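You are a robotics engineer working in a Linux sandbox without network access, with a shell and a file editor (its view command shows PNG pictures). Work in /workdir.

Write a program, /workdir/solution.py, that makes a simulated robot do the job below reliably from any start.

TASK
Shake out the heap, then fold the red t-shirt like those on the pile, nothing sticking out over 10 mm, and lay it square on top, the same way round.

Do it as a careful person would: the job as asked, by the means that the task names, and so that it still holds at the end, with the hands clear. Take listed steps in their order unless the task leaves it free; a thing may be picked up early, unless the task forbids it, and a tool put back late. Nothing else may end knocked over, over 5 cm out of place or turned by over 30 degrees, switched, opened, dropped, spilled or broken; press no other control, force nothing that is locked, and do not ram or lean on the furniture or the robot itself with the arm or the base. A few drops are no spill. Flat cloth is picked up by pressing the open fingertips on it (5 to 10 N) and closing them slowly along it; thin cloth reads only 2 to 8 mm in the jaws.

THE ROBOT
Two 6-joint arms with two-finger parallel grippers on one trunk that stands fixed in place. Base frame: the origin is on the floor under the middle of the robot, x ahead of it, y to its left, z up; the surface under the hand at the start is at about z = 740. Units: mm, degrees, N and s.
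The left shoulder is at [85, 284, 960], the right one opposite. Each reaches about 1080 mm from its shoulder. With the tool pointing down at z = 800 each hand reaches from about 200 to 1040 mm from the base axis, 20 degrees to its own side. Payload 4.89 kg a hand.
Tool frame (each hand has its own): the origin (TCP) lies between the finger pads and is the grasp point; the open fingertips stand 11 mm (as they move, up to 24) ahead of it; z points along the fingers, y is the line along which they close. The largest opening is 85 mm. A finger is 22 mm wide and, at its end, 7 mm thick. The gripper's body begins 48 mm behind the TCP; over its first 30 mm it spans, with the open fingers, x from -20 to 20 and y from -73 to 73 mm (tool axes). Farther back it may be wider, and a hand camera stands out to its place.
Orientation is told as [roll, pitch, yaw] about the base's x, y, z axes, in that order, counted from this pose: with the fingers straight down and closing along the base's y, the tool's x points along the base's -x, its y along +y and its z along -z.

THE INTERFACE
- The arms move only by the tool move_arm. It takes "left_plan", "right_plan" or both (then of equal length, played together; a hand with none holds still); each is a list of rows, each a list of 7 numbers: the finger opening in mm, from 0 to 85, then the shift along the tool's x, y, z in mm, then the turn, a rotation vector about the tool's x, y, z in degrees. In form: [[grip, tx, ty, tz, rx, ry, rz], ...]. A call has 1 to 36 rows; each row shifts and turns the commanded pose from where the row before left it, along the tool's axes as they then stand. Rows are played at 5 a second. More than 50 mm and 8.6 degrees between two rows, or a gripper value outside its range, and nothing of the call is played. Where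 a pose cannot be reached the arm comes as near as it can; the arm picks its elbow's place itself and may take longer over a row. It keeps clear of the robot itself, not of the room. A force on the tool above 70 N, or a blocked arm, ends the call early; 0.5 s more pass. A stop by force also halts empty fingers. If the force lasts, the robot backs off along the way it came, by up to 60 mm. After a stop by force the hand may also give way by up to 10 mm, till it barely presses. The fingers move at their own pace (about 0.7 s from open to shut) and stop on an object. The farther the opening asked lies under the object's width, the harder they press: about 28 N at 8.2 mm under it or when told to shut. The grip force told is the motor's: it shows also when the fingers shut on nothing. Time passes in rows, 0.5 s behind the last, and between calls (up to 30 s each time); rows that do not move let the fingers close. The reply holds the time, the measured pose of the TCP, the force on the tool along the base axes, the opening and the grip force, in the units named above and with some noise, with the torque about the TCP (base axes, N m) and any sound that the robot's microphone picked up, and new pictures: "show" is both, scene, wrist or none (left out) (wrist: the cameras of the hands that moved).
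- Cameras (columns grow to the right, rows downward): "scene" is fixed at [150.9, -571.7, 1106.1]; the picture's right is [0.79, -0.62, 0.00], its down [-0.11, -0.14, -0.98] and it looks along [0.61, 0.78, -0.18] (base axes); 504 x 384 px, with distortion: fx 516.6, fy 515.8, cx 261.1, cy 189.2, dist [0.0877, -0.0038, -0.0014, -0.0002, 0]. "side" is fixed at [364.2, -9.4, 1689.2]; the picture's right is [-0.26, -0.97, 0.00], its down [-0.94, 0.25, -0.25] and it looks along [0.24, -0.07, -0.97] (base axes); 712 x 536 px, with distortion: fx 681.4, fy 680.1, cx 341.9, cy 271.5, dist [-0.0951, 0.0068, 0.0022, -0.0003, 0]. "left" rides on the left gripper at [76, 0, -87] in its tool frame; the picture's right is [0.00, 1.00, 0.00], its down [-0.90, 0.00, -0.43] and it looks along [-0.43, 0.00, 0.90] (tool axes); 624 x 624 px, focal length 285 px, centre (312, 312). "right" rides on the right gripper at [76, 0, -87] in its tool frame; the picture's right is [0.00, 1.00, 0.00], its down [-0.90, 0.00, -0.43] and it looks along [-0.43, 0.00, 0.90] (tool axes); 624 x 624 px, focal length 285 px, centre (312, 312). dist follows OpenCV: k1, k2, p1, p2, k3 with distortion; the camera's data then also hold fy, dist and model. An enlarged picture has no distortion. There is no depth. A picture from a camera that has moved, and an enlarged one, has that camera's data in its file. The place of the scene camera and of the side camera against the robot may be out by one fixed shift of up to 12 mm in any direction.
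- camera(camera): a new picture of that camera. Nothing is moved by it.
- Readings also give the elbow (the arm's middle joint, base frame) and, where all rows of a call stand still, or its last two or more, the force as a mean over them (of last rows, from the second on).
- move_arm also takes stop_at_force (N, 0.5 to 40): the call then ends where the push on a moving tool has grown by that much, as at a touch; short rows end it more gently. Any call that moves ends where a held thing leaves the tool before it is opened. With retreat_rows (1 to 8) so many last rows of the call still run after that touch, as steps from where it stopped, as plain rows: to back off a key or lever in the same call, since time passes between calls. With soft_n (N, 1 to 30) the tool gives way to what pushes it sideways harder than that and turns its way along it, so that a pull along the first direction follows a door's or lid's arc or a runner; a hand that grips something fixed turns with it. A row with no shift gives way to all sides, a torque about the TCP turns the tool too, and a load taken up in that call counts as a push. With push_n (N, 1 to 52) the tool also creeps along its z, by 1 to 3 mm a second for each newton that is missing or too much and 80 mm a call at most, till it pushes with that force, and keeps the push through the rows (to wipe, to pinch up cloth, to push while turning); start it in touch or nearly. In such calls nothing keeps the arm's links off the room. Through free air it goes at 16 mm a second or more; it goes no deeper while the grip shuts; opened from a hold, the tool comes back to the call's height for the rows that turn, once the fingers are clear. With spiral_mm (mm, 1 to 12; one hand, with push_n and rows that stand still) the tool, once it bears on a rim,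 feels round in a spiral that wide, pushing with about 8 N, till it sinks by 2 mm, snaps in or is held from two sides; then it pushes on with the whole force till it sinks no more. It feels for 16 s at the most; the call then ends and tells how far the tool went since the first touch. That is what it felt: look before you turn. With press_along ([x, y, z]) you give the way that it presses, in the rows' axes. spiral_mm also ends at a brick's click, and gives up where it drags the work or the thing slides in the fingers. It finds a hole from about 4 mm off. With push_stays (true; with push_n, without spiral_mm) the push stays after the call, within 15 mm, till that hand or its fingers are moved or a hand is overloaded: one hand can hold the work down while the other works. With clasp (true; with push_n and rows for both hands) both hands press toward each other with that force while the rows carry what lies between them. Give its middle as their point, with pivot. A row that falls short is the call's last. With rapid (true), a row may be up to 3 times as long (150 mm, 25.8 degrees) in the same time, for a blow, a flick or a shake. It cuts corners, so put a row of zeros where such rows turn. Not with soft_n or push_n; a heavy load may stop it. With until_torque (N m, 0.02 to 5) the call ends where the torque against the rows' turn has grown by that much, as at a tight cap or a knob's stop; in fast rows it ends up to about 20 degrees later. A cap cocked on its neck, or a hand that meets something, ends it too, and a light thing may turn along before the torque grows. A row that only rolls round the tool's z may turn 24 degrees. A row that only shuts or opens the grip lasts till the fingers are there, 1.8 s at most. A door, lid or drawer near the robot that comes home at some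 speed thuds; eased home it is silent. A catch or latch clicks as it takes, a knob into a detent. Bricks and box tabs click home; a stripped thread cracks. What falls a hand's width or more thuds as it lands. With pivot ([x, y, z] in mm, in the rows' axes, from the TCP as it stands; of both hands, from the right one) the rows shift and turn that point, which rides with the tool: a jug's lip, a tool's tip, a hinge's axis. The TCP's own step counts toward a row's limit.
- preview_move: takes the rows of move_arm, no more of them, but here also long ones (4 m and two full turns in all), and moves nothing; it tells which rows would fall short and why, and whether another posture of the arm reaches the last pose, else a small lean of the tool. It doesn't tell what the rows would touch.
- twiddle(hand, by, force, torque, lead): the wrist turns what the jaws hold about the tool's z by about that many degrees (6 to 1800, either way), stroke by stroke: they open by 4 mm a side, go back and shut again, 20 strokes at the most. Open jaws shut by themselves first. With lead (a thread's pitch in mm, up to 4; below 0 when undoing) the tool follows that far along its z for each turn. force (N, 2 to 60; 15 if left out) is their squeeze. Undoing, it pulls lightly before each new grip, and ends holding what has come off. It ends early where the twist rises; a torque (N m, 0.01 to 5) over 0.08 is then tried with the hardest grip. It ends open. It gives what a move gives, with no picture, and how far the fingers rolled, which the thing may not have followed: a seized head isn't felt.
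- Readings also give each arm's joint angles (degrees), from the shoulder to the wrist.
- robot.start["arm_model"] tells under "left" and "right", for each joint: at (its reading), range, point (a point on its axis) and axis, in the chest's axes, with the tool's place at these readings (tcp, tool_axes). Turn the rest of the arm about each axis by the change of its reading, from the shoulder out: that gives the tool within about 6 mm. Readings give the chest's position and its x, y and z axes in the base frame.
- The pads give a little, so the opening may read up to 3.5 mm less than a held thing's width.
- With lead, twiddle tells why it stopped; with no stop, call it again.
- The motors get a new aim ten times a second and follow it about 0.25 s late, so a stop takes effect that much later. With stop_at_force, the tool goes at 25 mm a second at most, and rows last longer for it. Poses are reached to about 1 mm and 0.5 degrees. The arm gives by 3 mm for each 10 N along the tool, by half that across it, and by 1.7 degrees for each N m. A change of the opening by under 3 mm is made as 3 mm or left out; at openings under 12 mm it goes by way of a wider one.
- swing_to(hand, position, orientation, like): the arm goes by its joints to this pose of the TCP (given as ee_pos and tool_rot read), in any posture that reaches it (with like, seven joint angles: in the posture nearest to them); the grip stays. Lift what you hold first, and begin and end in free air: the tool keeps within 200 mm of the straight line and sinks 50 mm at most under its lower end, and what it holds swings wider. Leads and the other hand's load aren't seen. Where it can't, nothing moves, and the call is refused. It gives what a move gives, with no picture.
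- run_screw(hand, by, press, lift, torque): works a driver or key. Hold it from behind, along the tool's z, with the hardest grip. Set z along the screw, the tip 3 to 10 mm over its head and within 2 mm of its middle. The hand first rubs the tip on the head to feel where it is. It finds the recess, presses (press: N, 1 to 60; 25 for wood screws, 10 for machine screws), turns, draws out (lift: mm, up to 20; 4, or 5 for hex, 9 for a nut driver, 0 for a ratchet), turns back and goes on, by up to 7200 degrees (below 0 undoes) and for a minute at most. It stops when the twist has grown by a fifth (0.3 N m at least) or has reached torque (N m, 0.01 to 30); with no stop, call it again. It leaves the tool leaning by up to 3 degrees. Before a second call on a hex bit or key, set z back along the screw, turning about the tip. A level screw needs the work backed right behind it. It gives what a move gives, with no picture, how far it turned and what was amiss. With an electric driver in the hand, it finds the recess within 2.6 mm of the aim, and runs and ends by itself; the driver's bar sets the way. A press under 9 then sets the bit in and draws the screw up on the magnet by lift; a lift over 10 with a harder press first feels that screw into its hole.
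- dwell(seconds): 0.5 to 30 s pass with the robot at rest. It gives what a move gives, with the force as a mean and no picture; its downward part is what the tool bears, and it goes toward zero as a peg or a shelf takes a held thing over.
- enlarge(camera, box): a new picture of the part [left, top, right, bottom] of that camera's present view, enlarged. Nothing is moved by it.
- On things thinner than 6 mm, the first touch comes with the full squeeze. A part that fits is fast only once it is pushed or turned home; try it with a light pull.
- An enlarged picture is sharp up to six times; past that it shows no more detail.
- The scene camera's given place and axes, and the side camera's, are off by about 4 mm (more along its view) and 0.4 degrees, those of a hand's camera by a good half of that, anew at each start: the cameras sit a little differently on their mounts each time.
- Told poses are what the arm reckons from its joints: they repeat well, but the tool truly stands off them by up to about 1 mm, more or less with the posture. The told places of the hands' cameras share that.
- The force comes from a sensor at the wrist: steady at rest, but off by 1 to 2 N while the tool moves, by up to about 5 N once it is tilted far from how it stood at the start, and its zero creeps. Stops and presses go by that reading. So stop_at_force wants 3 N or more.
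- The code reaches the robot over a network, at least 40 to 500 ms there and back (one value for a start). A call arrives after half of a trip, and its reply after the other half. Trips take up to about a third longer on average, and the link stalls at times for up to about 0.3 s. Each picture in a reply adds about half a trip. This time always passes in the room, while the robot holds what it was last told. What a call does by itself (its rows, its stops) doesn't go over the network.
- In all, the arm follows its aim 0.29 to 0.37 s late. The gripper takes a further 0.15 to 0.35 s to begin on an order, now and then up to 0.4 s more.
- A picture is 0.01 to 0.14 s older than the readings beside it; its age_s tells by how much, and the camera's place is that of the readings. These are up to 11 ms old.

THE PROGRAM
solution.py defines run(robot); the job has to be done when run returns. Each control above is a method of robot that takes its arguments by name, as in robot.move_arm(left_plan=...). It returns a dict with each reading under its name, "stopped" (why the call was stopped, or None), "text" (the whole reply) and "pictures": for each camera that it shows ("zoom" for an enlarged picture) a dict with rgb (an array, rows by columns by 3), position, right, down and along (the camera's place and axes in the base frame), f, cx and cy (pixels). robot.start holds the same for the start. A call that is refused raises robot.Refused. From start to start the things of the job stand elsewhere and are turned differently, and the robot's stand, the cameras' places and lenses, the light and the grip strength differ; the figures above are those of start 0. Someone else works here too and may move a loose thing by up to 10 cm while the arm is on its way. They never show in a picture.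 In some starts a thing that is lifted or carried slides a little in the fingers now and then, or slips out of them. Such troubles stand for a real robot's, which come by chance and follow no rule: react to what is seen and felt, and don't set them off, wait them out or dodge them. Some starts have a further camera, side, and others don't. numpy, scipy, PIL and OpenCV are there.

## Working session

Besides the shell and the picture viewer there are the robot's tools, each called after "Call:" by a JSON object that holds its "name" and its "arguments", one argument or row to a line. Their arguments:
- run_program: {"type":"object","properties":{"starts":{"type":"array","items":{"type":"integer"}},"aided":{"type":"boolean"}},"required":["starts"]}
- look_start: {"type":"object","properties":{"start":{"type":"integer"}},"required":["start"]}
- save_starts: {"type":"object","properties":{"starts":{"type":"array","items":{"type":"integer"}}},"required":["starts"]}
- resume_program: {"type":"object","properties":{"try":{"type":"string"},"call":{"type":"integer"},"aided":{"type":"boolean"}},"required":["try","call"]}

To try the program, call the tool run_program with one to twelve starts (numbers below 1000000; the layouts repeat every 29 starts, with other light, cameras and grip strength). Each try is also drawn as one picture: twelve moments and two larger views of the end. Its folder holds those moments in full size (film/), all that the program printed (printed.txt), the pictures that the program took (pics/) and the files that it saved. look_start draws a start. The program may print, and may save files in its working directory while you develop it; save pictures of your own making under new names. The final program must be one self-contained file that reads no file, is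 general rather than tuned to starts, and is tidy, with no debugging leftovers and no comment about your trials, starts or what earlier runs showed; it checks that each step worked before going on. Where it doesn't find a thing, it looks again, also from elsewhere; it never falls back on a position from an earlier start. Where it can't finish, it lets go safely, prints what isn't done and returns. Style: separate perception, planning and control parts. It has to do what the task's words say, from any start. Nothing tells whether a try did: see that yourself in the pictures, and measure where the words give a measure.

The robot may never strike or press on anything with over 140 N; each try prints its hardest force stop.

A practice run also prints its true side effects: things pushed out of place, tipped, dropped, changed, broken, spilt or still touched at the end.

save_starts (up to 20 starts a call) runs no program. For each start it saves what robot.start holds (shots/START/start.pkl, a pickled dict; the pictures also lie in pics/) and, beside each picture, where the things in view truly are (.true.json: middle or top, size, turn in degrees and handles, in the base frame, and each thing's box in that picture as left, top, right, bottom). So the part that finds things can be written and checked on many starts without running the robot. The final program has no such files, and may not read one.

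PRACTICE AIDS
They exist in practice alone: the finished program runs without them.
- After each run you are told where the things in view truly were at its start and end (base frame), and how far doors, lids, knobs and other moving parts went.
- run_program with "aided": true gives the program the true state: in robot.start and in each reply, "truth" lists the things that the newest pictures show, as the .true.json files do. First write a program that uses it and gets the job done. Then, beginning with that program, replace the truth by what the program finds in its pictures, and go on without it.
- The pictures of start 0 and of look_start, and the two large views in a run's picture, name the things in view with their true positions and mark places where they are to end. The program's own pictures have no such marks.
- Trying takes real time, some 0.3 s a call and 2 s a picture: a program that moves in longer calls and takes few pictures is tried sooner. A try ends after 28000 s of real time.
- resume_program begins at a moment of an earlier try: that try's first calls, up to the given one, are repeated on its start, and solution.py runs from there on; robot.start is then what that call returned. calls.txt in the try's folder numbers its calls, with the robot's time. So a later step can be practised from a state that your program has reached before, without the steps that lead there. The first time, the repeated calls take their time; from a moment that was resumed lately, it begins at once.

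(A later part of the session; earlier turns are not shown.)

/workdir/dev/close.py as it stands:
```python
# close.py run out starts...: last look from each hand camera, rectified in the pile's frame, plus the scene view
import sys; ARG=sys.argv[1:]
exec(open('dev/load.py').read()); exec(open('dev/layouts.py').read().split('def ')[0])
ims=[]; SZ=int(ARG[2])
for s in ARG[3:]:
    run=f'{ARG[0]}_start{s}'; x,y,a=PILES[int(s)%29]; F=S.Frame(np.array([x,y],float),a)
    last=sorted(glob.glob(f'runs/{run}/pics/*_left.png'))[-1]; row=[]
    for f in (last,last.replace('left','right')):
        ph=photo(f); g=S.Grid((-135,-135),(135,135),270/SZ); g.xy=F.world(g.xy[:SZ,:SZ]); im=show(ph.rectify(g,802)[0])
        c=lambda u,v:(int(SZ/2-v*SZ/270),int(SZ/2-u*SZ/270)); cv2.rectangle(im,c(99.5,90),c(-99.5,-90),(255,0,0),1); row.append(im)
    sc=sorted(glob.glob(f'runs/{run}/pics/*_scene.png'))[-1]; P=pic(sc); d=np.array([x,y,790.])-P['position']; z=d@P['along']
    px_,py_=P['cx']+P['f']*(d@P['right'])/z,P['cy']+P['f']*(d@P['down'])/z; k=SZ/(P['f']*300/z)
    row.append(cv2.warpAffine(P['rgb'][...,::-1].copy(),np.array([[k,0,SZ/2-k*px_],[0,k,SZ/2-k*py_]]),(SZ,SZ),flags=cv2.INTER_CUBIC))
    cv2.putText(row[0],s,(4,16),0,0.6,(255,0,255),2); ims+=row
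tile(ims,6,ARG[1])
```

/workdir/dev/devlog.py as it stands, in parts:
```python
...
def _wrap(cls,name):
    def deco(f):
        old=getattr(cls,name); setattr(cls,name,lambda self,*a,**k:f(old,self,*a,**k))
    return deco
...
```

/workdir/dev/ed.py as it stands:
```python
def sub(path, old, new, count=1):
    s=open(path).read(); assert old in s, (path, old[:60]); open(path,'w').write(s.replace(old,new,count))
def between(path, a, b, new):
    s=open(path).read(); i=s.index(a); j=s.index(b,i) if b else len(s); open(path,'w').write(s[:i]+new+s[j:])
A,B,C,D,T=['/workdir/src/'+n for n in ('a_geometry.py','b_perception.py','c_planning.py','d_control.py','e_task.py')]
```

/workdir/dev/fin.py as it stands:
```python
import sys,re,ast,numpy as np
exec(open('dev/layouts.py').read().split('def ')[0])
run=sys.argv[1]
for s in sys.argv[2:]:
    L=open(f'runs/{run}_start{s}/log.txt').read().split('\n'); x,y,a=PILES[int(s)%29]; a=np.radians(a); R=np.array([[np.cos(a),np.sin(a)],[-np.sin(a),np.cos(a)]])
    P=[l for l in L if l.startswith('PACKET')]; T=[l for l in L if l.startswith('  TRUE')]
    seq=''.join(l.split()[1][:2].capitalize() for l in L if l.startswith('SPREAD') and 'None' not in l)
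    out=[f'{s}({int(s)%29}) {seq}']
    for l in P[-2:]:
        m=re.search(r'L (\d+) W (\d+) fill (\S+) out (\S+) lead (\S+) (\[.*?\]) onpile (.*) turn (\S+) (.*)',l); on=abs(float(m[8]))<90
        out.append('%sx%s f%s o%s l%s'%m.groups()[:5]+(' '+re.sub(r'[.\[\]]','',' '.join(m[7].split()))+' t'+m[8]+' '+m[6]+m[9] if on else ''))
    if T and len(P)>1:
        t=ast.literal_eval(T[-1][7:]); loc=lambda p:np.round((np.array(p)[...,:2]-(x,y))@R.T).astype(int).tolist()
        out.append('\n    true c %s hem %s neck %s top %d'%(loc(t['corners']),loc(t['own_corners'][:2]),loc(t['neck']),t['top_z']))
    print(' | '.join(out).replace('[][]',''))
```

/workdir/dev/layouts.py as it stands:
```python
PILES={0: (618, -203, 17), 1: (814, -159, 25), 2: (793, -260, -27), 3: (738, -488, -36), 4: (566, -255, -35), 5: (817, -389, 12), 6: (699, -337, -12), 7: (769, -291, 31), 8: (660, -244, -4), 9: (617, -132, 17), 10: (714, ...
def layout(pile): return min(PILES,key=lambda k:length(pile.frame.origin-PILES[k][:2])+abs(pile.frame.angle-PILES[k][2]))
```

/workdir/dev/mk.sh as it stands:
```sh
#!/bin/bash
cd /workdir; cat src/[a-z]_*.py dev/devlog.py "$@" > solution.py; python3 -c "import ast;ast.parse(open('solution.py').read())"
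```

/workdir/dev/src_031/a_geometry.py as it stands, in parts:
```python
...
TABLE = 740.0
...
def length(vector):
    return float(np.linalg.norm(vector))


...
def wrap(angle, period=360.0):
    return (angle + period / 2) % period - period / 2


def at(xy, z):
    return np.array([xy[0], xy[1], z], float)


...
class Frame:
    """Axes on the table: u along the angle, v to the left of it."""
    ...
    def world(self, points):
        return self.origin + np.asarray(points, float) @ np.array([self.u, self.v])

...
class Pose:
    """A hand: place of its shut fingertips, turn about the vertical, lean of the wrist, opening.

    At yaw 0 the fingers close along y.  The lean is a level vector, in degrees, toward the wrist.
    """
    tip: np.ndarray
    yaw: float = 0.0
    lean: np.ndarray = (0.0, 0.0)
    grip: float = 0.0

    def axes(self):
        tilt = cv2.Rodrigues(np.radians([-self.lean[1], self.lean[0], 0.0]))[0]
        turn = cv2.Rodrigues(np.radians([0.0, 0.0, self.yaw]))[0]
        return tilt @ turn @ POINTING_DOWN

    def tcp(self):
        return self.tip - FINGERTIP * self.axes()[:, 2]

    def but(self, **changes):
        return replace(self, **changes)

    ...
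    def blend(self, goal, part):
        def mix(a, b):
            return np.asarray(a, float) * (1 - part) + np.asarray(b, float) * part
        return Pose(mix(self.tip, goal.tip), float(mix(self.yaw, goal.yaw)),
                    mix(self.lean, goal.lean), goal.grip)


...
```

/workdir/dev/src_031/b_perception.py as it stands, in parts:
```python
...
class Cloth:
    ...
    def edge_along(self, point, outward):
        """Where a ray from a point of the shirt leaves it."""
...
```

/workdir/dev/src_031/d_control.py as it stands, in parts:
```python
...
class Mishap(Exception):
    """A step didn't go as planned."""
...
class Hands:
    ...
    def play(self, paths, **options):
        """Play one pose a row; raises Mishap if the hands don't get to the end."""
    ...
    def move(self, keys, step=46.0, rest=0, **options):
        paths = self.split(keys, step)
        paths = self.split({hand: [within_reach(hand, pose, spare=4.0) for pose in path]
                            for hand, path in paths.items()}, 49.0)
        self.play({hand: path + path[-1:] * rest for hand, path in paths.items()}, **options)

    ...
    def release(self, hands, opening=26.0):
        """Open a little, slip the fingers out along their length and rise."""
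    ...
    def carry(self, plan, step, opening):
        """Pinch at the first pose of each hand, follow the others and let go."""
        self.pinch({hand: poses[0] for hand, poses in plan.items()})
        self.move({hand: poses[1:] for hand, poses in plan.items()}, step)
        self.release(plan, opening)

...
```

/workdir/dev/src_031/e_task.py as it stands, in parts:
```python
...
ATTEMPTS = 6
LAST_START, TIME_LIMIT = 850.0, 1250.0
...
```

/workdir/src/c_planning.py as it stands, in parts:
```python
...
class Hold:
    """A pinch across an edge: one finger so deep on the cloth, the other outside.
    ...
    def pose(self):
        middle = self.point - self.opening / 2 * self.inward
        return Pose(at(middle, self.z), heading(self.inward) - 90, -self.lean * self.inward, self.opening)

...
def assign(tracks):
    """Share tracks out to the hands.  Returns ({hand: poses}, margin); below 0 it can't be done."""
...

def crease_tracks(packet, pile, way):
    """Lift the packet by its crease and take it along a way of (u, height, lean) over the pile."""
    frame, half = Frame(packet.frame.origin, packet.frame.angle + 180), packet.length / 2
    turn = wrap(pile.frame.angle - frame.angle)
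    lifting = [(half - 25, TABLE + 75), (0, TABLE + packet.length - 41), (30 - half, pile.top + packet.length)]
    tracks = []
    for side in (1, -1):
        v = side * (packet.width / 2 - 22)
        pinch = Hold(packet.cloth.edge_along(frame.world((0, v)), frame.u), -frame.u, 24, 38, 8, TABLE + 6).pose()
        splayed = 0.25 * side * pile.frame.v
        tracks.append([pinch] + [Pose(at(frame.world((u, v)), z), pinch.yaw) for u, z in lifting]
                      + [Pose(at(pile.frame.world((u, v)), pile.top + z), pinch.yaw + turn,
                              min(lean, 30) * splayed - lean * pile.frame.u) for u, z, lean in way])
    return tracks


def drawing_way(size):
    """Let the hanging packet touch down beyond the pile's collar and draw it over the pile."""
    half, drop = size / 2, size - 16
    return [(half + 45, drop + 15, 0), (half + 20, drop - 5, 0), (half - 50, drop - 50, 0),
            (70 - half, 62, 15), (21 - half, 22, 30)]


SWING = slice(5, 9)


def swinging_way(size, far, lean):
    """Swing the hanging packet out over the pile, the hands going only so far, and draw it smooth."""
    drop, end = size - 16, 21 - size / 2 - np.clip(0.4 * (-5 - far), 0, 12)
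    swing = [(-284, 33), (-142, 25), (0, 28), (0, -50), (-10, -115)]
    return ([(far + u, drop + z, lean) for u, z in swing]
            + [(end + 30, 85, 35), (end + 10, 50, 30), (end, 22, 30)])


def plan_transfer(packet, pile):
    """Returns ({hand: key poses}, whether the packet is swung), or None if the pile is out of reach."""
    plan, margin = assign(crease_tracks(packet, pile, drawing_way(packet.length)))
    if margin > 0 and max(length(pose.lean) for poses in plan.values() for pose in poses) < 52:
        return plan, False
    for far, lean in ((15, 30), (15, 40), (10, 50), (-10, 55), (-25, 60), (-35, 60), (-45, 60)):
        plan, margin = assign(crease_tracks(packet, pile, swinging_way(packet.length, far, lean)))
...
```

```bash
cd /workdir && python3 - <<'EOF'
exec(open('/workdir/dev/ed.py').read())
between(C,'def crease_tracks',None,'''def crease_tracks(packet, pile, way):
    """Lift the packet by its crease and take it along a way of (u, height, lean, swift) over the pile."""
    frame, half = Frame(packet.frame.origin, packet.frame.angle + 180), packet.length / 2
    turn = wrap(pile.frame.angle - frame.angle)
    lifting = [(half - 25, TABLE + 75), (0, TABLE + packet.length - 41), (30 - half, pile.top + packet.length)]
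    tracks = []
    for side in (1, -1):
        v = side * (packet.width / 2 - 22)
        pinch = Hold(packet.cloth.edge_along(frame.world((0, v)), frame.u), -frame.u, 24, 38, 8, TABLE + 6).pose()
        apart = 0.25 * side * pile.frame.v
        tracks.append([pinch] + [Pose(at(frame.world((u, v)), z), pinch.yaw) for u, z in lifting]
                      + [Pose(at(pile.frame.world((u, v)), pile.top + z), pinch.yaw + turn,
                              min(lean, 30) * apart - lean * pile.frame.u, swift=swift) for u, z, lean, swift in way])
    return tracks


def drawing_way(size):
    """Let the hanging packet touch down beyond the pile's collar and draw it over the pile."""
    half, drop = size / 2, size - 16
    way = [(half + 45, drop + 15, 0), (half + 20, drop - 5, 0), (half - 50, drop - 50, 0),
           (70 - half, 62, 15), (21 - half, 22, 30)]
    return [(*key, False) for key in way]


def swinging_way(size, far, lean):
    """Swing the hanging packet out over the pile, the hands going only so far, and draw it smooth."""
    drop, end = size - 16, 21 - size / 2 - np.clip(0.4 * (-5 - far), 0, 12)
    swing = [(-139, 25), (0, 28), (0, -50), (-10, -115)]
    return ([(far - 278, drop + 33, lean, False)] * 3 + [(far + u, drop + z, lean, True) for u, z in swing]
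            + [(end + 30, 85, 35, False), (end + 10, 50, 30, False), (end, 22, 30, False)])


def transfer_tracks(packet, pile):
    """Draw the packet onto the pile if both hands reach across it; else swing it from as far out as they get."""
    ways = [(drawing_way(packet.length), 52)]
    ways += [(swinging_way(packet.length, far, lean), lean + 9)
             for far, lean in ((15, 30), (15, 40), (10, 50), (-10, 55), (-25, 60), (-35, 60), (-45, 60))]
    for way, most_lean in ways:
        tracks = crease_tracks(packet, pile, way)
        plan, margin = assign(tracks)
        if margin > 0 and max(length(pose.lean) for poses in plan.values() for pose in poses) < most_lean:
            break
    return tracks
''')
sub(A,'''The lean is a level vector, in degrees, toward the wrist.
''','''The lean is a level vector, in degrees, toward the wrist.
    A swift pose is gone to in a single beat.
''')
sub(A,'''    grip: float = 0.0
''','''    grip: float = 0.0
    swift: bool = False
''')
sub(A,'''        return Pose(mix(self.tip, goal.tip), float(mix(self.yaw, goal.yaw)),
                    mix(self.lean, goal.lean), goal.grip)''','''        return goal.but(tip=mix(self.tip, goal.tip), yaw=float(mix(self.yaw, goal.yaw)),
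                        lean=mix(self.lean, goal.lean))''')
sub(D,'''        self.move({hand: poses[1:] for hand, poses in plan.items()}, step)
        self.release(plan, opening)''','''        for swift, beats in itertools.groupby(list(zip(*plan.values()))[1:], key=lambda beat: beat[0].swift):
            keys = {hand: list(poses) for hand, poses in zip(plan, zip(*beats))}
            if swift:
                self.play(keys, rapid=True)
            else:
                self.move(keys, step)
        self.release(plan, opening)''')
EOF
cat > dev/e18.py <<'EOF'
LAST_START=260; TIME_LIMIT=480; ATTEMPTS=2
@_wrap(Job,'stack')
def _(old,s,packet):
    if layout(s.pile) in (0,4,9,18) and s.attempts==1:
        old(s,packet); raise Mishap('forced')
    s.attempts=2
    return old(s,packet)
EOF
bash dev/mk.sh dev/layouts.py dev/e18.py; cat dev/fake.py | head -60; timeout 500 python3 dev/fake.py plain
```

```text
"""Replays recorded pictures to run through the program's code paths offline."""
import sys,os,json,pickle,inspect,cv2,numpy as np,importlib.util,time
from scipy.spatial.transform import Rotation as R
os.makedirs('/tmp/fake',exist_ok=True); os.chdir('/tmp/fake'); os.system('rm -f log.txt v*.png')
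spec=importlib.util.spec_from_file_location('sol','/workdir/solution.py'); S=importlib.util.module_from_spec(spec); sys.modules['sol']=S; spec.loader.exec_module(S)
RUN='/workdir/runs/024_start46/pics/'
def pic(n,h):
    p=json.load(open(f'{RUN}{n:03d}_{h}.json')); p['rgb']=cv2.imread(f'{RUN}{n:03d}_{h}.png')[...,::-1].copy(); return p
class Fake:
    class Refused(Exception): pass
    def __init__(s,states,slip=(),miss=()):
        s.start=pickle.load(open('/workdir/shots/17/start.pkl','rb')); s.r=dict(s.start); s.states=states; s.k=0; s.n=0; s.pinches=0; s.slip=set(slip); s.miss=set(miss); s.carried=False
    def camera(s,**k): return s.r
    def enlarge(s,**k): print(k); return s.r
    def move_arm(s,left_plan=None,right_plan=None,show=None,**o):
        r=s.r=dict(s.r); r['stopped']=None; shut=False
        for h,plan in (('left',left_plan),('right',right_plan)):
            if plan is None: continue
            assert 1<=len(plan)<=36
            A=R.from_euler('xyz',r[h+'_tool_rot'],degrees=True).as_matrix()@S.POINTING_DOWN; p=np.array(r[h+'_ee_pos'],float); k=3 if o.get('rapid') else 1
            for row in plan:
                if np.linalg.norm(row[1:4])>50*k or np.linalg.norm(row[4:])>8.6*k: raise s.Refused(str(row))
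                p=p+A@row[1:4]; A=A@R.from_rotvec(row[4:],degrees=True).as_matrix()
            r[h+'_ee_pos']=p.tolist(); r[h+'_tool_rot']=R.from_matrix(A@S.POINTING_DOWN.T).as_euler('xyz',degrees=True).tolist()
            was=r[h+'_width']; g=plan[-1][0]
            if g==0 and was>5: shut=True
            r[h+'_width']=g if g>0 else (0.2 if s.pinches+1 in s.miss and shut else 2.5 if shut else was); r[h+'_force']=[0,0,o.get('push_n',0)]
            if g==0 and not shut and len(plan)>5:
                s.carried=True
                if s.pinches in s.slip: s.slip.discard(s.pinches); r['stopped']='the held thing left the tool'; r[h+'_width']=0.2
            if g>0 and s.carried: s.carried=False; s.k=min(s.k+1,len(s.states)-1)
        s.pinches+=shut; r['t']=r['t']+1+0.2*len(plan or left_plan)
        if show=='wrist':
            names=[f.function for f in inspect.stack()]
            n=s.states[s.k]
            if 'measure_pile' in names: n=5
            elif 'survey' in names: n=1+s.n%3; s.n+=1
            r['pictures']={h:pic(n,h) for h in S.HANDS}
        return r
G=[6,19,32,45,55,64,73,86]
CASES={'plain':(G,(),()),
       'miss':(G,(),(1,5,7,9,11)),
       'slip':([6,19,19,32,45,55,64]+G,(1,7),()),
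       'askew':(G[:-1]+[73]+G[1:],(),()),
       'stuck':([6,19],(),())}
for c in sys.argv[1:]:
    t=time.process_time(); f=Fake(*CASES[c]); S.run(f); print(c,'t',f.r['t'],'state',f.k,'cpu %.0f'%(time.process_time()-t))
The shirt lies folded on the pile.
plain t 174.99999999999994 state 7 cpu 17
```

Call:
{"name": "run_program", "arguments": {
  "starts": [87,89,90,91,92,96,99,102,105,113,115,119],
  "aided": true
}}

```text
start 87: the program ran to its end; ended at 313 s after 94 calls; force stops 0; side effects: none; picture: runs/032_start87/film.png
truly, at the start (base frame, mm): patched red t-shirt middle [722.0, 109.0, 763.0], its own corners (two of the hem, then the upper outer ends) [[643.0, 63.0, 742.0], [728.0, 29.0, 755.0], [802.0, 42.0, 751.0], [658.0, 195.0, 741.0]], the middle of its top edge [835.0, 109.0, 755.0], 24% lying open; folded yellow t-shirt middle [618.0, -203.0, 770.0], turned -73.0 degrees; short divider middle [545.0, 383.0, 757.0], turned -180.0 degrees; long divider middle [545.0, 418.0, 757.0], turned -180.0 degrees; folded blue t-shirt middle [621.0, -193.0, 750.0], turned -76.0 degrees; short divider middle [545.0, 453.0, 757.0], turned -180.0 degrees; divider holder middle [545.0, 453.0, 746.0], turned -90.0 degrees; long divider middle [545.0, 488.0, 757.0], turned -180.0 degrees; short divider middle [545.0, 523.0, 757.0], turned -180.0 degrees; green button tube middle [398.0, 487.0, 762.0], turned -90.0 degrees; pink chalk shaker middle [332.0, 450.0, 760.0], turned -90.0 degrees; blue darning wool middle [332.0, 525.0, 761.0], turned -90.0 degrees
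truly, at the end (base frame, mm): patched red t-shirt middle [582.0, 108.0, 748.0], its own corners (two of the hem, then the upper outer ends) [[586.0, 109.0, 758.0], [824.0, 122.0, 750.0], [530.0, 84.0, 753.0], [390.0, 214.0, 745.0]], the middle of its top edge [469.0, -3.0, 742.0], 66% lying open; short divider middle [545.0, 383.0, 757.0], turned -180.0 degrees; long divider middle [545.0, 418.0, 757.0], turned -180.0 degrees; pink chalk shaker middle [332.0, 450.0, 760.0], turned -90.0 degrees; short divider middle [545.0, 453.0, 757.0], turned -180.0 degrees; green button tube middle [398.0, 487.0, 762.0], turned -90.0 degrees; divider holder middle [545.0, 453.0, 746.0], turned -90.0 degrees; long divider middle [545.0, 488.0, 757.0], turned -180.0 degrees; blue darning wool middle [332.0, 525.0, 761.0], turned -90.0 degrees; short divider middle [545.0, 523.0, 757.0], turned -180.0 degrees; folded blue t-shirt middle [621.0, -193.0, 750.0], turned -76.0 degrees; folded yellow t-shirt middle [618.0, -203.0, 770.0], turned -73.0 degrees
Starting over: forced.
Not done: the shirt isn't shaken out: a hand fell short of its goal.

start 89: the program ran to its end; ended at 524 s after 165 calls; force stops 0; side effects: none; picture: runs/032_start89/film.png
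truly, at the start (base frame, mm): patched red t-shirt middle [677.0, -41.0, 763.0], its own corners (two of the hem, then the upper outer ends) [[595.0, -82.0, 742.0], [678.0, -121.0, 755.0], [753.0, -112.0, 751.0], [618.0, 49.0, 741.0]], the middle of its top edge [789.0, -47.0, 755.0], 24% lying open; short divider middle [545.0, 283.0, 757.0], turned -180.0 degrees; folded yellow t-shirt middle [792.0, -260.0, 770.0], turned -117.0 degrees; long divider middle [545.0, 318.0, 757.0], turned -180.0 degrees; short divider middle [545.0, 353.0, 757.0], turned -180.0 degrees; folded blue t-shirt middle [795.0, -258.0, 750.0], turned -120.0 degrees; divider holder middle [545.0, 353.0, 746.0], turned -90.0 degrees; long divider middle [545.0, 388.0, 757.0], turned -180.0 degrees; short divider middle [545.0, 423.0, 757.0], turned -180.0 degrees; number four slice middle [605.0, -600.0, 749.0], turned -180.0 degrees; green button tube middle [398.0, 387.0, 762.0], turned -90.0 degrees; pink chalk shaker middle [332.0, 350.0, 760.0], turned -90.0 degrees; number two slice middle [725.0, -601.0, 749.0], turned -180.0 degrees
truly, at the end (base frame, mm): patched red t-shirt middle [770.0, -245.0, 802.0], its own corners (two of the hem, then the upper outer ends) [[792.0, -223.0, 783.0], [752.0, -296.0, 782.0], [788.0, -289.0, 786.0], [824.0, -224.0, 796.0]], the middle of its top edge [810.0, -255.0, 782.0], 22% lying open; green button tube middle [398.0, 387.0, 762.0], turned -90.0 degrees; long divider middle [545.0, 388.0, 757.0], turned -180.0 degrees; short divider middle [545.0, 423.0, 757.0], turned -180.0 degrees; short divider middle [545.0, 353.0, 757.0], turned -180.0 degrees; long divider middle [545.0, 318.0, 757.0], turned -180.0 degrees; divider holder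 middle [545.0, 353.0, 746.0], turned -90.0 degrees; short divider middle [545.0, 283.0, 757.0], turned -180.0 degrees
Starting over: the hem sticks out beyond the shoulders.
Not done: it isn't as long as those on the pile; it lies off the pile's edges.

start 90: the program ran to its end; ended at 502 s after 141 calls; force stops 0; side effects: none; picture: runs/032_start90/film.png
truly, at the start (base frame, mm): patched red t-shirt middle [847.0, -238.0, 763.0], its own corners (two of the hem, then the upper outer ends) [[759.0, -261.0, 742.0], [831.0, -317.0, 755.0], [906.0, -324.0, 751.0], [809.0, -138.0, 741.0]], the middle of its top edge [955.0, -268.0, 755.0], 24% lying open; pink chalk shaker middle [532.0, 150.0, 760.0], turned -90.0 degrees; folded yellow t-shirt middle [738.0, -488.0, 770.0], turned -126.0 degrees; green button tube middle [598.0, 188.0, 762.0], turned -90.0 degrees; folded blue t-shirt middle [739.0, -484.0, 750.0], turned -128.0 degrees; blue darning wool middle [532.0, 225.0, 761.0], turned -90.0 degrees; short divider middle [745.0, 83.0, 757.0], turned -180.0 degrees; long divider middle [745.0, 118.0, 757.0], turned -180.0 degrees
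truly, at the end (base frame, mm): patched red t-shirt middle [784.0, -233.0, 753.0], its own corners (two of the hem, then the upper outer ends) [[728.0, -66.0, 742.0], [760.0, -129.0, 743.0], [816.0, -282.0, 741.0], [817.0, -185.0, 777.0]], the middle of its top edge [874.0, -356.0, 747.0], 49% lying open; blue darning wool middle [532.0, 225.0, 761.0], turned -90.0 degrees
Not done: the shirt isn't shaken out: it doesn't come to lie flat.

start 91: the program ran to its end; ended at 326 s after 105 calls; force stops 0; side effects: mc leaflet was pushed out of place; picture: runs/032_start91/film.png
truly, at the start (base frame, mm): patched red t-shirt middle [653.0, 1.0, 763.0], its own corners (two of the hem, then the upper outer ends) [[562.0, 13.0, 742.0], [608.0, -66.0, 755.0], [675.0, -100.0, 751.0], [654.0, 109.0, 741.0]], the middle of its top edge [742.0, -67.0, 755.0], 24% lying open; short divider middle [495.0, 283.0, 757.0], turned -180.0 degrees; long divider middle [495.0, 318.0, 757.0], turned -180.0 degrees; folded yellow t-shirt middle [566.0, -255.0, 770.0], turned -125.0 degrees; short divider middle [495.0, 353.0, 757.0], turned -180.0 degrees; folded blue t-shirt middle [567.0, -251.0, 750.0], turned -128.0 degrees; divider holder middle [495.0, 353.0, 746.0], turned -90.0 degrees; long divider middle [495.0, 388.0, 757.0], turned -180.0 degrees; short divider middle [495.0, 423.0, 757.0], turned -180.0 degrees; green button tube middle [348.0, 388.0, 762.0], turned -90.0 degrees; number two slice middle [675.0, -601.0, 749.0], turned -180.0 degrees; pink chalk shaker middle [282.0, 350.0, 760.0], turned -90.0 degrees; number four slice middle [555.0, -599.0, 749.0], turned -180.0 degrees; hem plate middle [778.0, -610.0, 744.0], turned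 90.0 degrees; blue darning wool middle [282.0, 425.0, 761.0], turned -90.0 degrees
truly, at the end (base frame, mm): patched red t-shirt middle [563.0, -252.0, 795.0], its own corners (two of the hem, then the upper outer ends) [[636.0, -274.0, 804.0], [581.0, -351.0, 788.0], [598.0, -277.0, 806.0], [635.0, -251.0, 792.0]], the middle of its top edge [649.0, -305.0, 782.0], 30% lying open; long divider middle [495.0, 388.0, 757.0], turned -180.0 degrees; short divider middle [495.0, 423.0, 757.0], turned -180.0 degrees; short divider middle [495.0, 353.0, 757.0], turned -180.0 degrees; long divider middle [495.0, 318.0, 757.0], turned -180.0 degrees; divider holder middle [495.0, 353.0, 746.0], turned -90.0 degrees; short divider middle [495.0, 283.0, 757.0], turned -180.0 degrees; green button tube middle [348.0, 388.0, 762.0], turned -90.0 degrees; folded yellow t-shirt middle [566.0, -255.0, 770.0], turned -125.0 degrees; folded blue t-shirt middle [567.0, -251.0, 750.0], turned -128.0 degrees; pink chalk shaker middle [282.0, 350.0, 760.0], turned -90.0 degrees; number four slice middle [555.0, -599.0, 749.0], turned -180.0 degrees
Not done: the shirt isn't laid on the pile: forced.

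start 92: the program ran to its end; ended at 215 s after 66 calls; force stops 0; side effects: none; picture: runs/032_start92/film.png
truly, at the start (base frame, mm): patched red t-shirt middle [682.0, -199.0, 763.0], its own corners (two of the hem, then the upper outer ends) [[593.0, -220.0, 742.0], [664.0, -278.0, 755.0], [739.0, -287.0, 751.0], [646.0, -98.0, 741.0]], the middle of its top edge [790.0, -232.0, 755.0], 24% lying open; folded yellow t-shirt middle [817.0, -389.0, 770.0], turned -78.0 degrees; short divider middle [595.0, 133.0, 757.0], turned -180.0 degrees; long divider middle [595.0, 168.0, 757.0], turned -180.0 degrees; short divider middle [595.0, 203.0, 757.0], turned -180.0 degrees; folded blue t-shirt middle [821.0, -379.0, 750.0], turned -81.0 degrees; long divider middle [595.0, 238.0, 757.0], turned -180.0 degrees; divider holder middle [595.0, 203.0, 746.0], turned -90.0 degrees; short divider middle [595.0, 273.0, 757.0], turned -180.0 degrees; green button tube middle [448.0, 238.0, 762.0], turned -90.0 degrees; pink chalk shaker middle [382.0, 200.0, 760.0], turned -90.0 degrees; blue darning wool middle [382.0, 275.0, 761.0], turned -90.0 degrees
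truly, at the end (base frame, mm): patched red t-shirt middle [814.0, -387.0, 796.0], its own corners (two of the hem, then the upper outer ends) [[885.0, -329.0, 786.0], [901.0, -446.0, 790.0], [857.0, -429.0, 792.0], [850.0, -329.0, 796.0]], the middle of its top edge [914.0, -360.0, 780.0], 29% lying open; blue darning wool middle [382.0, 275.0, 761.0], turned -90.0 degrees; green button tube middle [448.0, 238.0, 762.0], turned -90.0 degrees; short divider middle [595.0, 273.0, 757.0], turned -180.0 degrees; long divider middle [595.0, 238.0, 757.0], turned -180.0 degrees; pink chalk shaker middle [382.0, 200.0, 760.0], turned -90.0 degrees; short divider middle [595.0, 203.0, 757.0], turned -180.0 degrees
The shirt lies folded on the pile.

start 96: the program ran to its end; ended at 303 s after 88 calls; force stops 0; side effects: none; picture: runs/032_start96/film.png
truly, at the start (base frame, mm): patched red t-shirt middle [677.0, 174.0, 763.0], its own corners (two of the hem, then the upper outer ends) [[599.0, 127.0, 742.0], [685.0, 94.0, 755.0], [758.0, 108.0, 751.0], [612.0, 259.0, 741.0]], the middle of its top edge [790.0, 176.0, 755.0], 24% lying open; short divider middle [545.0, 483.0, 757.0], turned -180.0 degrees; long divider middle [545.0, 518.0, 757.0], turned -180.0 degrees; short divider middle [545.0, 553.0, 757.0], turned -180.0 degrees; long divider middle [545.0, 588.0, 757.0], turned -180.0 degrees; divider holder middle [545.0, 553.0, 746.0], turned -90.0 degrees; short divider middle [545.0, 623.0, 757.0], turned -180.0 degrees; folded yellow t-shirt middle [617.0, -132.0, 770.0], turned -73.0 degrees; green button tube middle [398.0, 587.0, 762.0], turned -90.0 degrees; folded blue t-shirt middle [620.0, -122.0, 750.0], turned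 -76.0 degrees; pink chalk shaker middle [332.0, 550.0, 760.0], turned -90.0 degrees; blue darning wool middle [332.0, 625.0, 761.0], turned -90.0 degrees; leaflet middle [799.0, 775.0, 873.0], turned -90.0 degrees; number four slice middle [605.0, -400.0, 749.0], turned -180.0 degrees; number two slice middle [725.0, -401.0, 749.0], turned -180.0 degrees
truly, at the end (base frame, mm): patched red t-shirt middle [574.0, 109.0, 750.0], its own corners (two of the hem, then the upper outer ends) [[640.0, 118.0, 742.0], [812.0, 91.0, 746.0], [555.0, 31.0, 753.0], [357.0, 201.0, 747.0]], the middle of its top edge [497.0, 26.0, 742.0], 60% lying open; folded blue t-shirt middle [620.0, -122.0, 750.0], turned -76.0 degrees; folded yellow t-shirt middle [617.0, -132.0, 770.0], turned -73.0 degrees; short divider middle [545.0, 483.0, 757.0], turned -180.0 degrees; long divider middle [545.0, 518.0, 757.0], turned -180.0 degrees; pink chalk shaker middle [332.0, 550.0, 760.0], turned -90.0 degrees; short divider middle [545.0, 553.0, 757.0], turned -180.0 degrees; divider holder middle [545.0, 553.0, 746.0], turned -90.0 degrees; green button tube middle [398.0, 587.0, 762.0], turned -90.0 degrees; long divider middle [545.0, 588.0, 757.0], turned -180.0 degrees; blue darning wool middle [332.0, 625.0, 761.0], turned -90.0 degrees
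Starting over: forced.
Not done: the shirt isn't shaken out: a hand fell short of its goal.

start 99: the program ran to its end; ended at 346 s after 106 calls; force stops 0; side effects: none; picture: runs/032_start99/film.png
truly, at the start (base frame, mm): patched red t-shirt middle [606.0, -90.0, 763.0], its own corners (two of the hem, then the upper outer ends) [[521.0, -123.0, 742.0], [599.0, -171.0, 755.0], [674.0, -169.0, 751.0], [556.0, 5.0, 741.0]], the middle of its top edge [717.0, -108.0, 755.0], 24% lying open; short divider middle [495.0, 233.0, 757.0], turned -180.0 degrees; long divider middle [495.0, 268.0, 757.0], turned -180.0 degrees; short divider middle [495.0, 303.0, 757.0], turned -180.0 degrees; divider holder middle [495.0, 303.0, 746.0], turned -90.0 degrees; long divider middle [495.0, 338.0, 757.0], turned -180.0 degrees; short divider middle [495.0, 373.0, 757.0], turned -180.0 degrees; folded yellow t-shirt middle [602.0, -345.0, 770.0], turned -61.0 degrees; folded blue t-shirt middle [603.0, -338.0, 750.0], turned -63.0 degrees; green button tube middle [348.0, 337.0, 762.0], turned -90.0 degrees; pink chalk shaker middle [282.0, 300.0, 760.0], turned -90.0 degrees; blue darning wool middle [282.0, 375.0, 761.0], turned -90.0 degrees
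truly, at the end (base frame, mm): patched red t-shirt middle [590.0, -350.0, 797.0], its own corners (two of the hem, then the upper outer ends) [[648.0, -280.0, 800.0], [656.0, -361.0, 797.0], [631.0, -361.0, 797.0], [577.0, -282.0, 801.0]], the middle of its top edge [681.0, -306.0, 782.0], 28% lying open; short divider middle [495.0, 373.0, 757.0], turned -180.0 degrees; long divider middle [495.0, 338.0, 757.0], turned -180.0 degrees; folded yellow t-shirt middle [602.0, -345.0, 770.0], turned -61.0 degrees; short divider middle [495.0, 303.0, 757.0], turned -180.0 degrees; green button tube middle [348.0, 337.0, 762.0], turned -90.0 degrees; long divider middle [495.0, 268.0, 757.0], turned -180.0 degrees; divider holder middle [495.0, 303.0, 746.0], turned -90.0 degrees; folded blue t-shirt middle [603.0, -338.0, 750.0], turned -63.0 degrees; short divider middle [495.0, 233.0, 757.0], turned -180.0 degrees; blue darning wool middle [282.0, 375.0, 761.0], turned -90.0 degrees; leaflet middle [749.0, 525.0, 873.0], turned -90.0 degrees; pink chalk shaker middle [282.0, 300.0, 760.0], turned -90.0 degrees
The shirt lies folded on the pile.

start 102: the program ran to its end; ended at 199 s after 66 calls; force stops 0; side effects: none; picture: runs/032_start102/film.png
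truly, at the start (base frame, mm): patched red t-shirt middle [700.0, -65.0, 763.0], its own corners (two of the hem, then the upper outer ends) [[609.0, -62.0, 742.0], [662.0, -136.0, 755.0], [732.0, -164.0, 751.0], [691.0, 42.0, 741.0]], the middle of its top edge [796.0, -124.0, 755.0], 24% lying open; short divider middle [545.0, 283.0, 757.0], turned -180.0 degrees; long divider middle [545.0, 318.0, 757.0], turned -180.0 degrees; short divider middle [545.0, 353.0, 757.0], turned -180.0 degrees; divider holder middle [545.0, 353.0, 746.0], turned -90.0 degrees; long divider middle [545.0, 388.0, 757.0], turned -180.0 degrees; short divider middle [545.0, 423.0, 757.0], turned -180.0 degrees; green button tube middle [398.0, 387.0, 762.0], turned -90.0 degrees; folded yellow t-shirt middle [789.0, -281.0, 770.0], turned -124.0 degrees; folded blue t-shirt middle [790.0, -276.0, 750.0], turned -126.0 degrees; pink chalk shaker middle [332.0, 350.0, 760.0], turned -90.0 degrees; blue darning wool middle [332.0, 425.0, 761.0], turned -90.0 degrees; leaflet middle [799.0, 575.0, 873.0], turned -90.0 degrees
truly, at the end (base frame, mm): patched red t-shirt middle [773.0, -271.0, 803.0], its own corners (two of the hem, then the upper outer ends) [[792.0, -257.0, 782.0], [746.0, -306.0, 782.0], [796.0, -315.0, 817.0], [831.0, -258.0, 802.0]], the middle of its top edge [802.0, -284.0, 782.0], 21% lying open; green button tube middle [398.0, 387.0, 762.0], turned -90.0 degrees; short divider middle [545.0, 423.0, 757.0], turned -180.0 degrees; long divider middle [545.0, 388.0, 757.0], turned -180.0 degrees; short divider middle [545.0, 353.0, 757.0], turned -180.0 degrees; long divider middle [545.0, 318.0, 757.0], turned -180.0 degrees; divider holder middle [545.0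, 353.0, 746.0], turned -90.0 degrees; short divider middle [545.0, 283.0, 757.0], turned -180.0 degrees; pink chalk shaker middle [332.0, 350.0, 760.0], turned -90.0 degrees
Not done: it isn't as long as those on the pile; it isn't square; it lies off the pile's edges.

start 105: the program ran to its end; ended at 573 s after 171 calls; force stops 0; side effects: none; picture: runs/032_start105/film.png
truly, at the start (base frame, mm): patched red t-shirt middle [600.0, -18.0, 763.0], its own corners (two of the hem, then the upper outer ends) [[509.0, -25.0, 742.0], [571.0, -93.0, 755.0], [643.0, -112.0, 751.0], [579.0, 88.0, 741.0]], the middle of its top edge [701.0, -66.0, 755.0], 24% lying open; folded yellow t-shirt middle [684.0, -238.0, 770.0], turned -101.0 degrees; folded blue t-shirt middle [688.0, -234.0, 750.0], turned -104.0 degrees; short divider middle [495.0, 333.0, 757.0], turned -180.0 degrees; long divider middle [495.0, 368.0, 757.0], turned -180.0 degrees; short divider middle [495.0, 403.0, 757.0], turned -180.0 degrees; long divider middle [495.0, 438.0, 757.0], turned -180.0 degrees; divider holder middle [495.0, 403.0, 746.0], turned -90.0 degrees; short divider middle [495.0, 473.0, 757.0], turned -180.0 degrees; leaflet middle [749.0, 625.0, 873.0], turned -90.0 degrees; green button tube middle [348.0, 437.0, 762.0], turned -90.0 degrees; number four slice middle [555.0, -550.0, 749.0], turned -180.0 degrees; number two slice middle [675.0, -551.0, 749.0], turned -180.0 degrees
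truly, at the end (base frame, mm): patched red t-shirt middle [677.0, -238.0, 794.0], its own corners (two of the hem, then the upper outer ends) [[764.0, -215.0, 796.0], [763.0, -287.0, 785.0], [715.0, -275.0, 799.0], [700.0, -194.0, 794.0]], the middle of its top edge [771.0, -258.0, 783.0], 27% lying open; short divider middle [495.0, 403.0, 757.0], turned -180.0 degrees; long divider middle [495.0, 368.0, 757.0], turned -180.0 degrees; long divider middle [495.0, 438.0, 757.0], turned -180.0 degrees; short divider middle [495.0, 333.0, 757.0], turned -180.0 degrees; short divider middle [495.0, 473.0, 757.0], turned -180.0 degrees; divider holder middle [495.0, 403.0, 746.0], turned -90.0 degrees; green button tube middle [348.0, 437.0, 762.0], turned -90.0 degrees; pink chalk shaker middle [282.0, 400.0, 760.0], turned -90.0 degrees; number four slice middle [555.0, -550.0, 749.0], turned -180.0 degrees; blue darning wool middle [282.0, 475.0, 761.0], turned -90.0 degrees
Starting over: the hem sticks out beyond the shoulders.
The shirt lies folded on the pile.

start 113: the program ran to its end; ended at 202 s after 67 calls; force stops 0; side effects: none; picture: runs/032_start113/film.png
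truly, at the start (base frame, mm): patched red t-shirt middle [791.0, -71.0, 763.0], its own corners (two of the hem, then the upper outer ends) [[702.0, -87.0, 742.0], [769.0, -148.0, 755.0], [843.0, -161.0, 751.0], [761.0, 32.0, 741.0]], the middle of its top edge [897.0, -109.0, 755.0], 24% lying open; long divider middle [645.0, 318.0, 757.0], turned -180.0 degrees; short divider middle [645.0, 353.0, 757.0], turned -180.0 degrees; short divider middle [645.0, 283.0, 757.0], turned -180.0 degrees; long divider middle [645.0, 388.0, 757.0], turned -180.0 degrees; divider holder middle [645.0, 353.0, 746.0], turned -90.0 degrees; short divider middle [645.0, 423.0, 757.0], turned -180.0 degrees; folded yellow t-shirt middle [805.0, -303.0, 770.0], turned -121.0 degrees; green button tube middle [498.0, 388.0, 762.0], turned -90.0 degrees; folded blue t-shirt middle [807.0, -298.0, 750.0], turned -124.0 degrees; pink chalk shaker middle [432.0, 350.0, 760.0], turned -90.0 degrees; blue darning wool middle [432.0, 425.0, 761.0], turned -90.0 degrees; number four slice middle [705.0, -599.0, 749.0], turned -180.0 degrees; leaflet middle [898.0, 575.0, 873.0], turned -90.0 degrees
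truly, at the end (base frame, mm): patched red t-shirt middle [785.0, -291.0, 803.0], its own corners (two of the hem, then the upper outer ends) [[795.0, -269.0, 782.0], [777.0, -313.0, 782.0], [804.0, -332.0, 784.0], [833.0, -271.0, 808.0]], the middle of its top edge [813.0, -302.0, 782.0], 20% lying open; green button tube middle [498.0, 388.0, 762.0], turned -90.0 degrees; blue darning wool middle [432.0, 425.0, 761.0], turned -90.0 degrees; pink chalk shaker middle [432.0, 350.0, 760.0], turned -90.0 degrees; long divider middle [645.0, 388.0, 757.0], turned -180.0 degrees; short divider middle [645.0, 423.0, 757.0], turned -180.0 degrees; short divider middle [645.0, 353.0, 757.0], turned -180.0 degrees; long divider middle [645.0, 318.0, 757.0], turned -180.0 degrees; divider holder middle [645.0, 353.0, 746.0], turned -90.0 degrees; short divider middle [645.0, 283.0, 757.0], turned -180.0 degrees
Not done: it isn't as long as those on the pile; it isn't square; something sticks out at a side; it lies off the pile's edges.

start 115: the program ran to its end; ended at 212 s after 66 calls; force stops 0; side effects: none; picture: runs/032_start115/film.png
truly, at the start (base frame, mm): patched red t-shirt middle [761.0, -68.0, 763.0], its own corners (two of the hem, then the upper outer ends) [[672.0, -53.0, 742.0], [715.0, -134.0, 755.0], [780.0, -171.0, 751.0], [767.0, 39.0, 741.0]], the middle of its top edge [849.0, -139.0, 755.0], 24% lying open; green button tube middle [498.0, 288.0, 762.0], turned -90.0 degrees; short divider middle [645.0, 183.0, 757.0], turned -180.0 degrees; pink chalk shaker middle [432.0, 250.0, 760.0], turned -90.0 degrees; long divider middle [645.0, 218.0, 757.0], turned -180.0 degrees; short divider middle [645.0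, 253.0, 757.0], turned -180.0 degrees; divider holder middle [645.0, 253.0, 746.0], turned -90.0 degrees; long divider middle [645.0, 288.0, 757.0], turned -180.0 degrees; blue darning wool middle [432.0, 325.0, 761.0], turned -90.0 degrees; short divider middle [645.0, 323.0, 757.0], turned -180.0 degrees; folded yellow t-shirt middle [757.0, -364.0, 770.0], turned -91.0 degrees; folded blue t-shirt middle [763.0, -359.0, 750.0], turned -93.0 degrees
truly, at the end (base frame, mm): patched red t-shirt middle [735.0, -362.0, 797.0], its own corners (two of the hem, then the upper outer ends) [[797.0, -331.0, 784.0], [794.0, -410.0, 783.0], [766.0, -410.0, 796.0], [749.0, -325.0, 794.0]], the middle of its top edge [846.0, -358.0, 782.0], 28% lying open; blue darning wool middle [432.0, 325.0, 761.0], turned -90.0 degrees; green button tube middle [498.0, 288.0, 762.0], turned -90.0 degrees; pink chalk shaker middle [432.0, 250.0, 760.0], turned -90.0 degrees; short divider middle [645.0, 323.0, 757.0], turned -180.0 degrees; long divider middle [645.0, 288.0, 757.0], turned -180.0 degrees; short divider middle [645.0, 253.0, 757.0], turned -180.0 degrees
The shirt lies folded on the pile.

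start 119: the program ran to its end; ended at 504 s after 150 calls; force stops 0; side effects: none; picture: runs/032_start119/film.png
truly, at the start (base frame, mm): patched red t-shirt middle [847.0, -238.0, 763.0], its own corners (two of the hem, then the upper outer ends) [[759.0, -261.0, 742.0], [831.0, -317.0, 755.0], [906.0, -324.0, 751.0], [809.0, -138.0, 741.0]], the middle of its top edge [955.0, -268.0, 755.0], 24% lying open; pink chalk shaker middle [532.0, 150.0, 760.0], turned -90.0 degrees; green button tube middle [598.0, 188.0, 762.0], turned -90.0 degrees; blue darning wool middle [532.0, 225.0, 761.0], turned -90.0 degrees; folded yellow t-shirt middle [738.0, -488.0, 770.0], turned -126.0 degrees; short divider middle [745.0, 83.0, 757.0], turned -180.0 degrees; long divider middle [745.0, 118.0, 757.0], turned -180.0 degrees; short divider middle [745.0, 153.0, 757.0], turned -180.0 degrees; folded blue t-shirt middle [739.0, -484.0, 750.0], turned -128.0 degrees; long divider middle [745.0, 188.0, 757.0], turned -180.0 degrees; divider holder middle [745.0, 153.0, 746.0], turned -90.0 degrees; short divider middle [745.0, 223.0, 757.0], turned -180.0 degrees
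truly, at the end (base frame, mm): patched red t-shirt middle [741.0, -196.0, 753.0], its own corners (two of the hem, then the upper outer ends) [[902.0, -348.0, 756.0], [750.0, -179.0, 766.0], [588.0, -147.0, 741.0], [771.0, -95.0, 773.0]], the middle of its top edge [688.0, -88.0, 751.0], 46% lying open; blue darning wool middle [532.0, 225.0, 761.0], turned -90.0 degrees
Not done: the shirt isn't shaken out: it doesn't come to lie flat.
```

```bash
cd /workdir; python3 dev/fin.py 032 87 89 90 91 92 96 99 102 105 113 115 119 2>&1 | cut -c1-260; for s in 102 113 115 92; do grep -B1 -A2 rapid runs/032_start$s/log.txt | grep move | tail -3 | cut -c1-200; done; for s in 87 96 91; do echo; grep -B3 -A1 MISHAP runs/032_start$s/log.txt | grep -v TRUE | cut -c1-200; done
```

```text
87(0) SiEnHeSiSiSiEn | 198x168 f0.91 o1.3 l14.4 | 202x171 f0.89 o4.3 l8.9 -101 -88 105 83 t-2.7  | 
    true c [[-97, 475], [-71, 187], [286, 234], [273, 297]] hem [[61, 308], [292, 251]] neck [-84, 235] top 787
89(2) SiEnHeSiSiEnSiEnSiEnHe | 192x184 f0.93 o1.3 l-1.0 | 156x183 f0.89 o5.1 l2.5 -103 -86 55 96 t-0.9 ["it isn't as long as those on the pile"]["it lies off the pile's edges"] | 
    true c [[-92, -84], [38, -84], [43, 81], [-94, 83]] hem [[-18, 33], [-20, -51]] neck [13, 12] top 831
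90(3) SiSiSiSiSiSiSiSiSiSiSiSiSiSiSi
91(4) SiSiEnSlHeTuHe | 193x186 f0.87 o5.5 l7.7 | 201x190 f0.86 o5.8 l11.5 -94 -93 107 98 t0.7  | 
    true c [[-88, -78], [82, -96], [81, 99], [-94, 67]] hem [[68, 25], [67, -70]] neck [97, 7] top 817
92(5) SiEnHe | 195x173 f0.92 o1.5 l10.4 | 195x180 f0.91 o2.5 l3.1 -95 -86 100 94 t0.3  | 
    true c [[-84, 81], [-85, -82], [95, -76], [94, 94]] hem [[79, 45], [70, -73]] neck [101, 8] top 813
96(9) SiEnHeSiSiSiEn | 192x179 f0.92 o2.4 l1.3 | 197x176 f0.91 o3.4 l5.5 -99 -86 102 91 t2.9  | 
    true c [[-118, 199], [245, 151], [250, 176], [-145, 405]] hem [[95, 232], [252, 156]] neck [-69, 186] top 780
99(12) SiSiEnSiHeTuHe | 197x177 f0.91 o2.5 l11.6 | 202x175 f0.91 o3.8 l8.3 -103 -91 104 88 t-3.5  | 
    true c [[-91, 82], [-94, -77], [79, -89], [83, 76]] hem [[72, 35], [39, -40]] neck [88, -4] top 819
102(15) SiEnHe | 194x171 f0.92 o2.1 l5.2 | 164x168 f0.85 o7.1 l1.7 -101 -84 59 90 t3.5 ["it isn't as long as those on the pile", "it isn't square"]["it lies off the pile's edges"] | 
    true c [[-83, -85], [42, -77], [49, 80], [-96, 68]] hem [[-10, 21], [-21, -46]] neck [13, 4] top 834
105(18) SiEnHeSiSiSiEnSiEnSlHe | 190x178 f0.93 o2.7 l3.8 | 202x176 f0.89 o5.5 l4.7 -99 -87 107 89 t2.1  | 
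    true c [[-88, -79], [95, -77], [81, 82], [-88, 76]] hem [[74, 38], [87, -33]] neck [89, -3] top 811
113(26) SiEnHe | 198x177 f0.91 o1.7 l12.7 | 151x183 f0.85 o11.9 l0.1 -103 -90 50 93 t-1.0 ["it isn't as long as those on the pile", "it isn't square", 'something sticks out at a side']["it lies off the pile's edges"] | 
    true c [[-95, -73], [40, -81], [42, 83], [-86, 81]] hem [[-26, 24], [-19, -23]] neck [6, 5] top 832
115(28) SiEnHe | 198x173 f0.90 o2.9 l13.3 | 206x181 f0.85 o9.3 l12.3 -106 -90 99 92 t-1.3  | 
    true c [[-99, 75], [-96, -67], [83, -85], [84, 82]] hem [[39, 34], [38, -45]] neck [89, 8] top 825
119(3) SiSiSiSiSiSiSiSiSiSiSiSiSiSiSiSi
  move 22 t 98.5 real 35 l [713, 159, 756] 100 [25, 4] e1 w2.6 [0.5, 1.0, -0.1] r [760, -95, 756] 100 [24, 4] e2 w2.3 [-1.0, -0.8, 0.2]
  move 4 rapid t 183.8 real 55 l [822, -230, 845] -123 [-21, 23] e1 w5.3 [-0.6, -1.8, 0.3] r [752, -336, 845] 56 [-29, 10] e0 w5.9 [0.3, 0.3, 1.2]
  move 5 t 185.7 real 50 l [754, -185, 803] -124 [-21, 23] e0 w5.3 [-0.8, -1.6, 0.2] r [685, -291, 803] 57 [-29, 10] e1 w5.9 [0.6, 0.2, 1.4]
  move 24 t 99.5 real 36 l [785, 131, 757] 90 [25, 0] e2 w2.9 [-0.6, 0.4, 0.7] r [783, -130, 756] 90 [25, 0] e1 w1.7 [-0.4, -0.7, 0.0]
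  move 4 rapid t 188.0 real 26 l [843, -248, 849] -121 [-22, 22] e1 w6.0 [0.2, 0.3, 0.2] r [774, -360, 848] 59 [-30, 9] e1 w4.3 [0.9, 1.1, -0.1]
  move 5 t 189.8 real 33 l [772, -204, 804] -122 [-22, 22] e1 w6.0 [0.4, 0.1, 1.0] r [703, -318, 802] 58 [-29, 9] e0 w4.3 [1.3, 1.3, 1.1]
  move 24 t 105.8 real 41 l [761, 110, 756] 100 [25, 4] e1 w2.4 [1.4, 0.7, -0.5] r [808, -145, 757] 101 [23, 4] e2 w2.4 [0.5, -0.7, -0.5]
  move 4 rapid t 197.0 real 24 l [762, -300, 851] -90 [-30, 8] e1 w6.0 [-1.5, -1.0, 0.7] r [761, -428, 851] 90 [-30, -8] e1 w4.4 [0.3, 0.7, 1.5]
  move 5 t 199.1 real 23 l [678, -299, 806] -90 [-30, 8] e1 w6.0 [-2.1, -2.1, 0.2] r [677, -428, 806] 89 [-30, -7] e1 w4.4 [0.3, 0.9, 2.6]
  move 22 t 104.6 real 42 l [714, 48, 757] 100 [24, 4] e2 w2.4 [0.8, 0.8, -1.6] r [758, -207, 756] 100 [24, 4] e1 w2.4 [-0.2, -0.7, -1.7]
  move 4 rapid t 197.6 real 42 l [807, -328, 849] -78 [-41, 16] e3 w3.6 [-0.2, -2.5, 2.8] r [835, -451, 846] 102 [-37, -16] e2 w4.8 [-0.3, 1.5, 0.4]
  move 5 t 200.5 real 40 l [729, -343, 804] -78 [-32, 7] e2 w3.6 [-0.7, -1.7, 2.3] r [755, -469, 805] 102 [-28, -14] e0 w4.8 [-0.5, 1.4, 0.2]

  move 1 t 306.3 real 14 l [816, 97, 743] -84 [0, 0] e1 w2.7 [-2.9, 0.0, 9.0] r [422, 207, 742] 14 [0, 0] e1 w1.7 [0.7, -0.9, 8.1]
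  MISHAP a hand fell short of its goal
  move 24 t 307.8 real 11 l [815, 99, 809] -85 [0, 0] e360 w2.7 [-1.7, 1.0, -0.8] r [420, 206, 805] 14 [0, 0] e502 w1.7 [-0.1, 0.1, -0.1]
  MISHAP a hand fell short of its goal
  move 4 t 309.8 real 13 l [815, 98, 840] -85 [0, 0] e49 w26.0 [-0.7, 0.3, -0.6] r [420, 206, 811] 14 [0, 0] e73 w25.6 [-0.2, 0.0, -0.2]
  MISHAP a hand fell short of its goal
  move 5 t 311.4 real 2 l [815, 98, 869] -85 [0, 0] e50 w26.0 [-1.3, 0.9, -0.1] r [420, 206, 828] 14 [0, 0] e63 w25.6 [-0.6, -0.8, -0.3]
  MISHAP a hand fell short of its goal
  move 16 t 312.7 real 1 l [815, 98, 869] -85 [0, 0] e516 w26.0 [-1.4, 1.2, -0.3] r [420, 206, 831] 14 [0, 0] e674 w25.6 [-0.4, 0.1, 0.0]

LOOK 12 area 71278.0 print None
SPREAD ends (['left', 'right'], Frame(origin=array([416., 208.]), angle=180))
  MISHAP a hand fell short of its goal
  move 14 t 300.8 real 8 l [793, 101, 843] -88 [0, 0] e22 w36.4 [-0.1, 0.3, 0.5] r [409, 200, 840] 5 [0, 0] e22 w30.0 [1.1, -0.4, 0.2]
  MISHAP a hand fell short of its goal
  move 16 t 302.4 real 2 l [794, 101, 850] -88 [0, 0] e511 w36.4 [0.5, 0.2, 0.2] r [409, 200, 845] 5 [0, 0] e664 w30.4 [0.9, -0.3, -0.3]
```

```bash
cd /workdir && python3 dev/close.py 032 dev/b.png 260 89 92 102 113 115 99 105 91
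```

```text
(no output)
```

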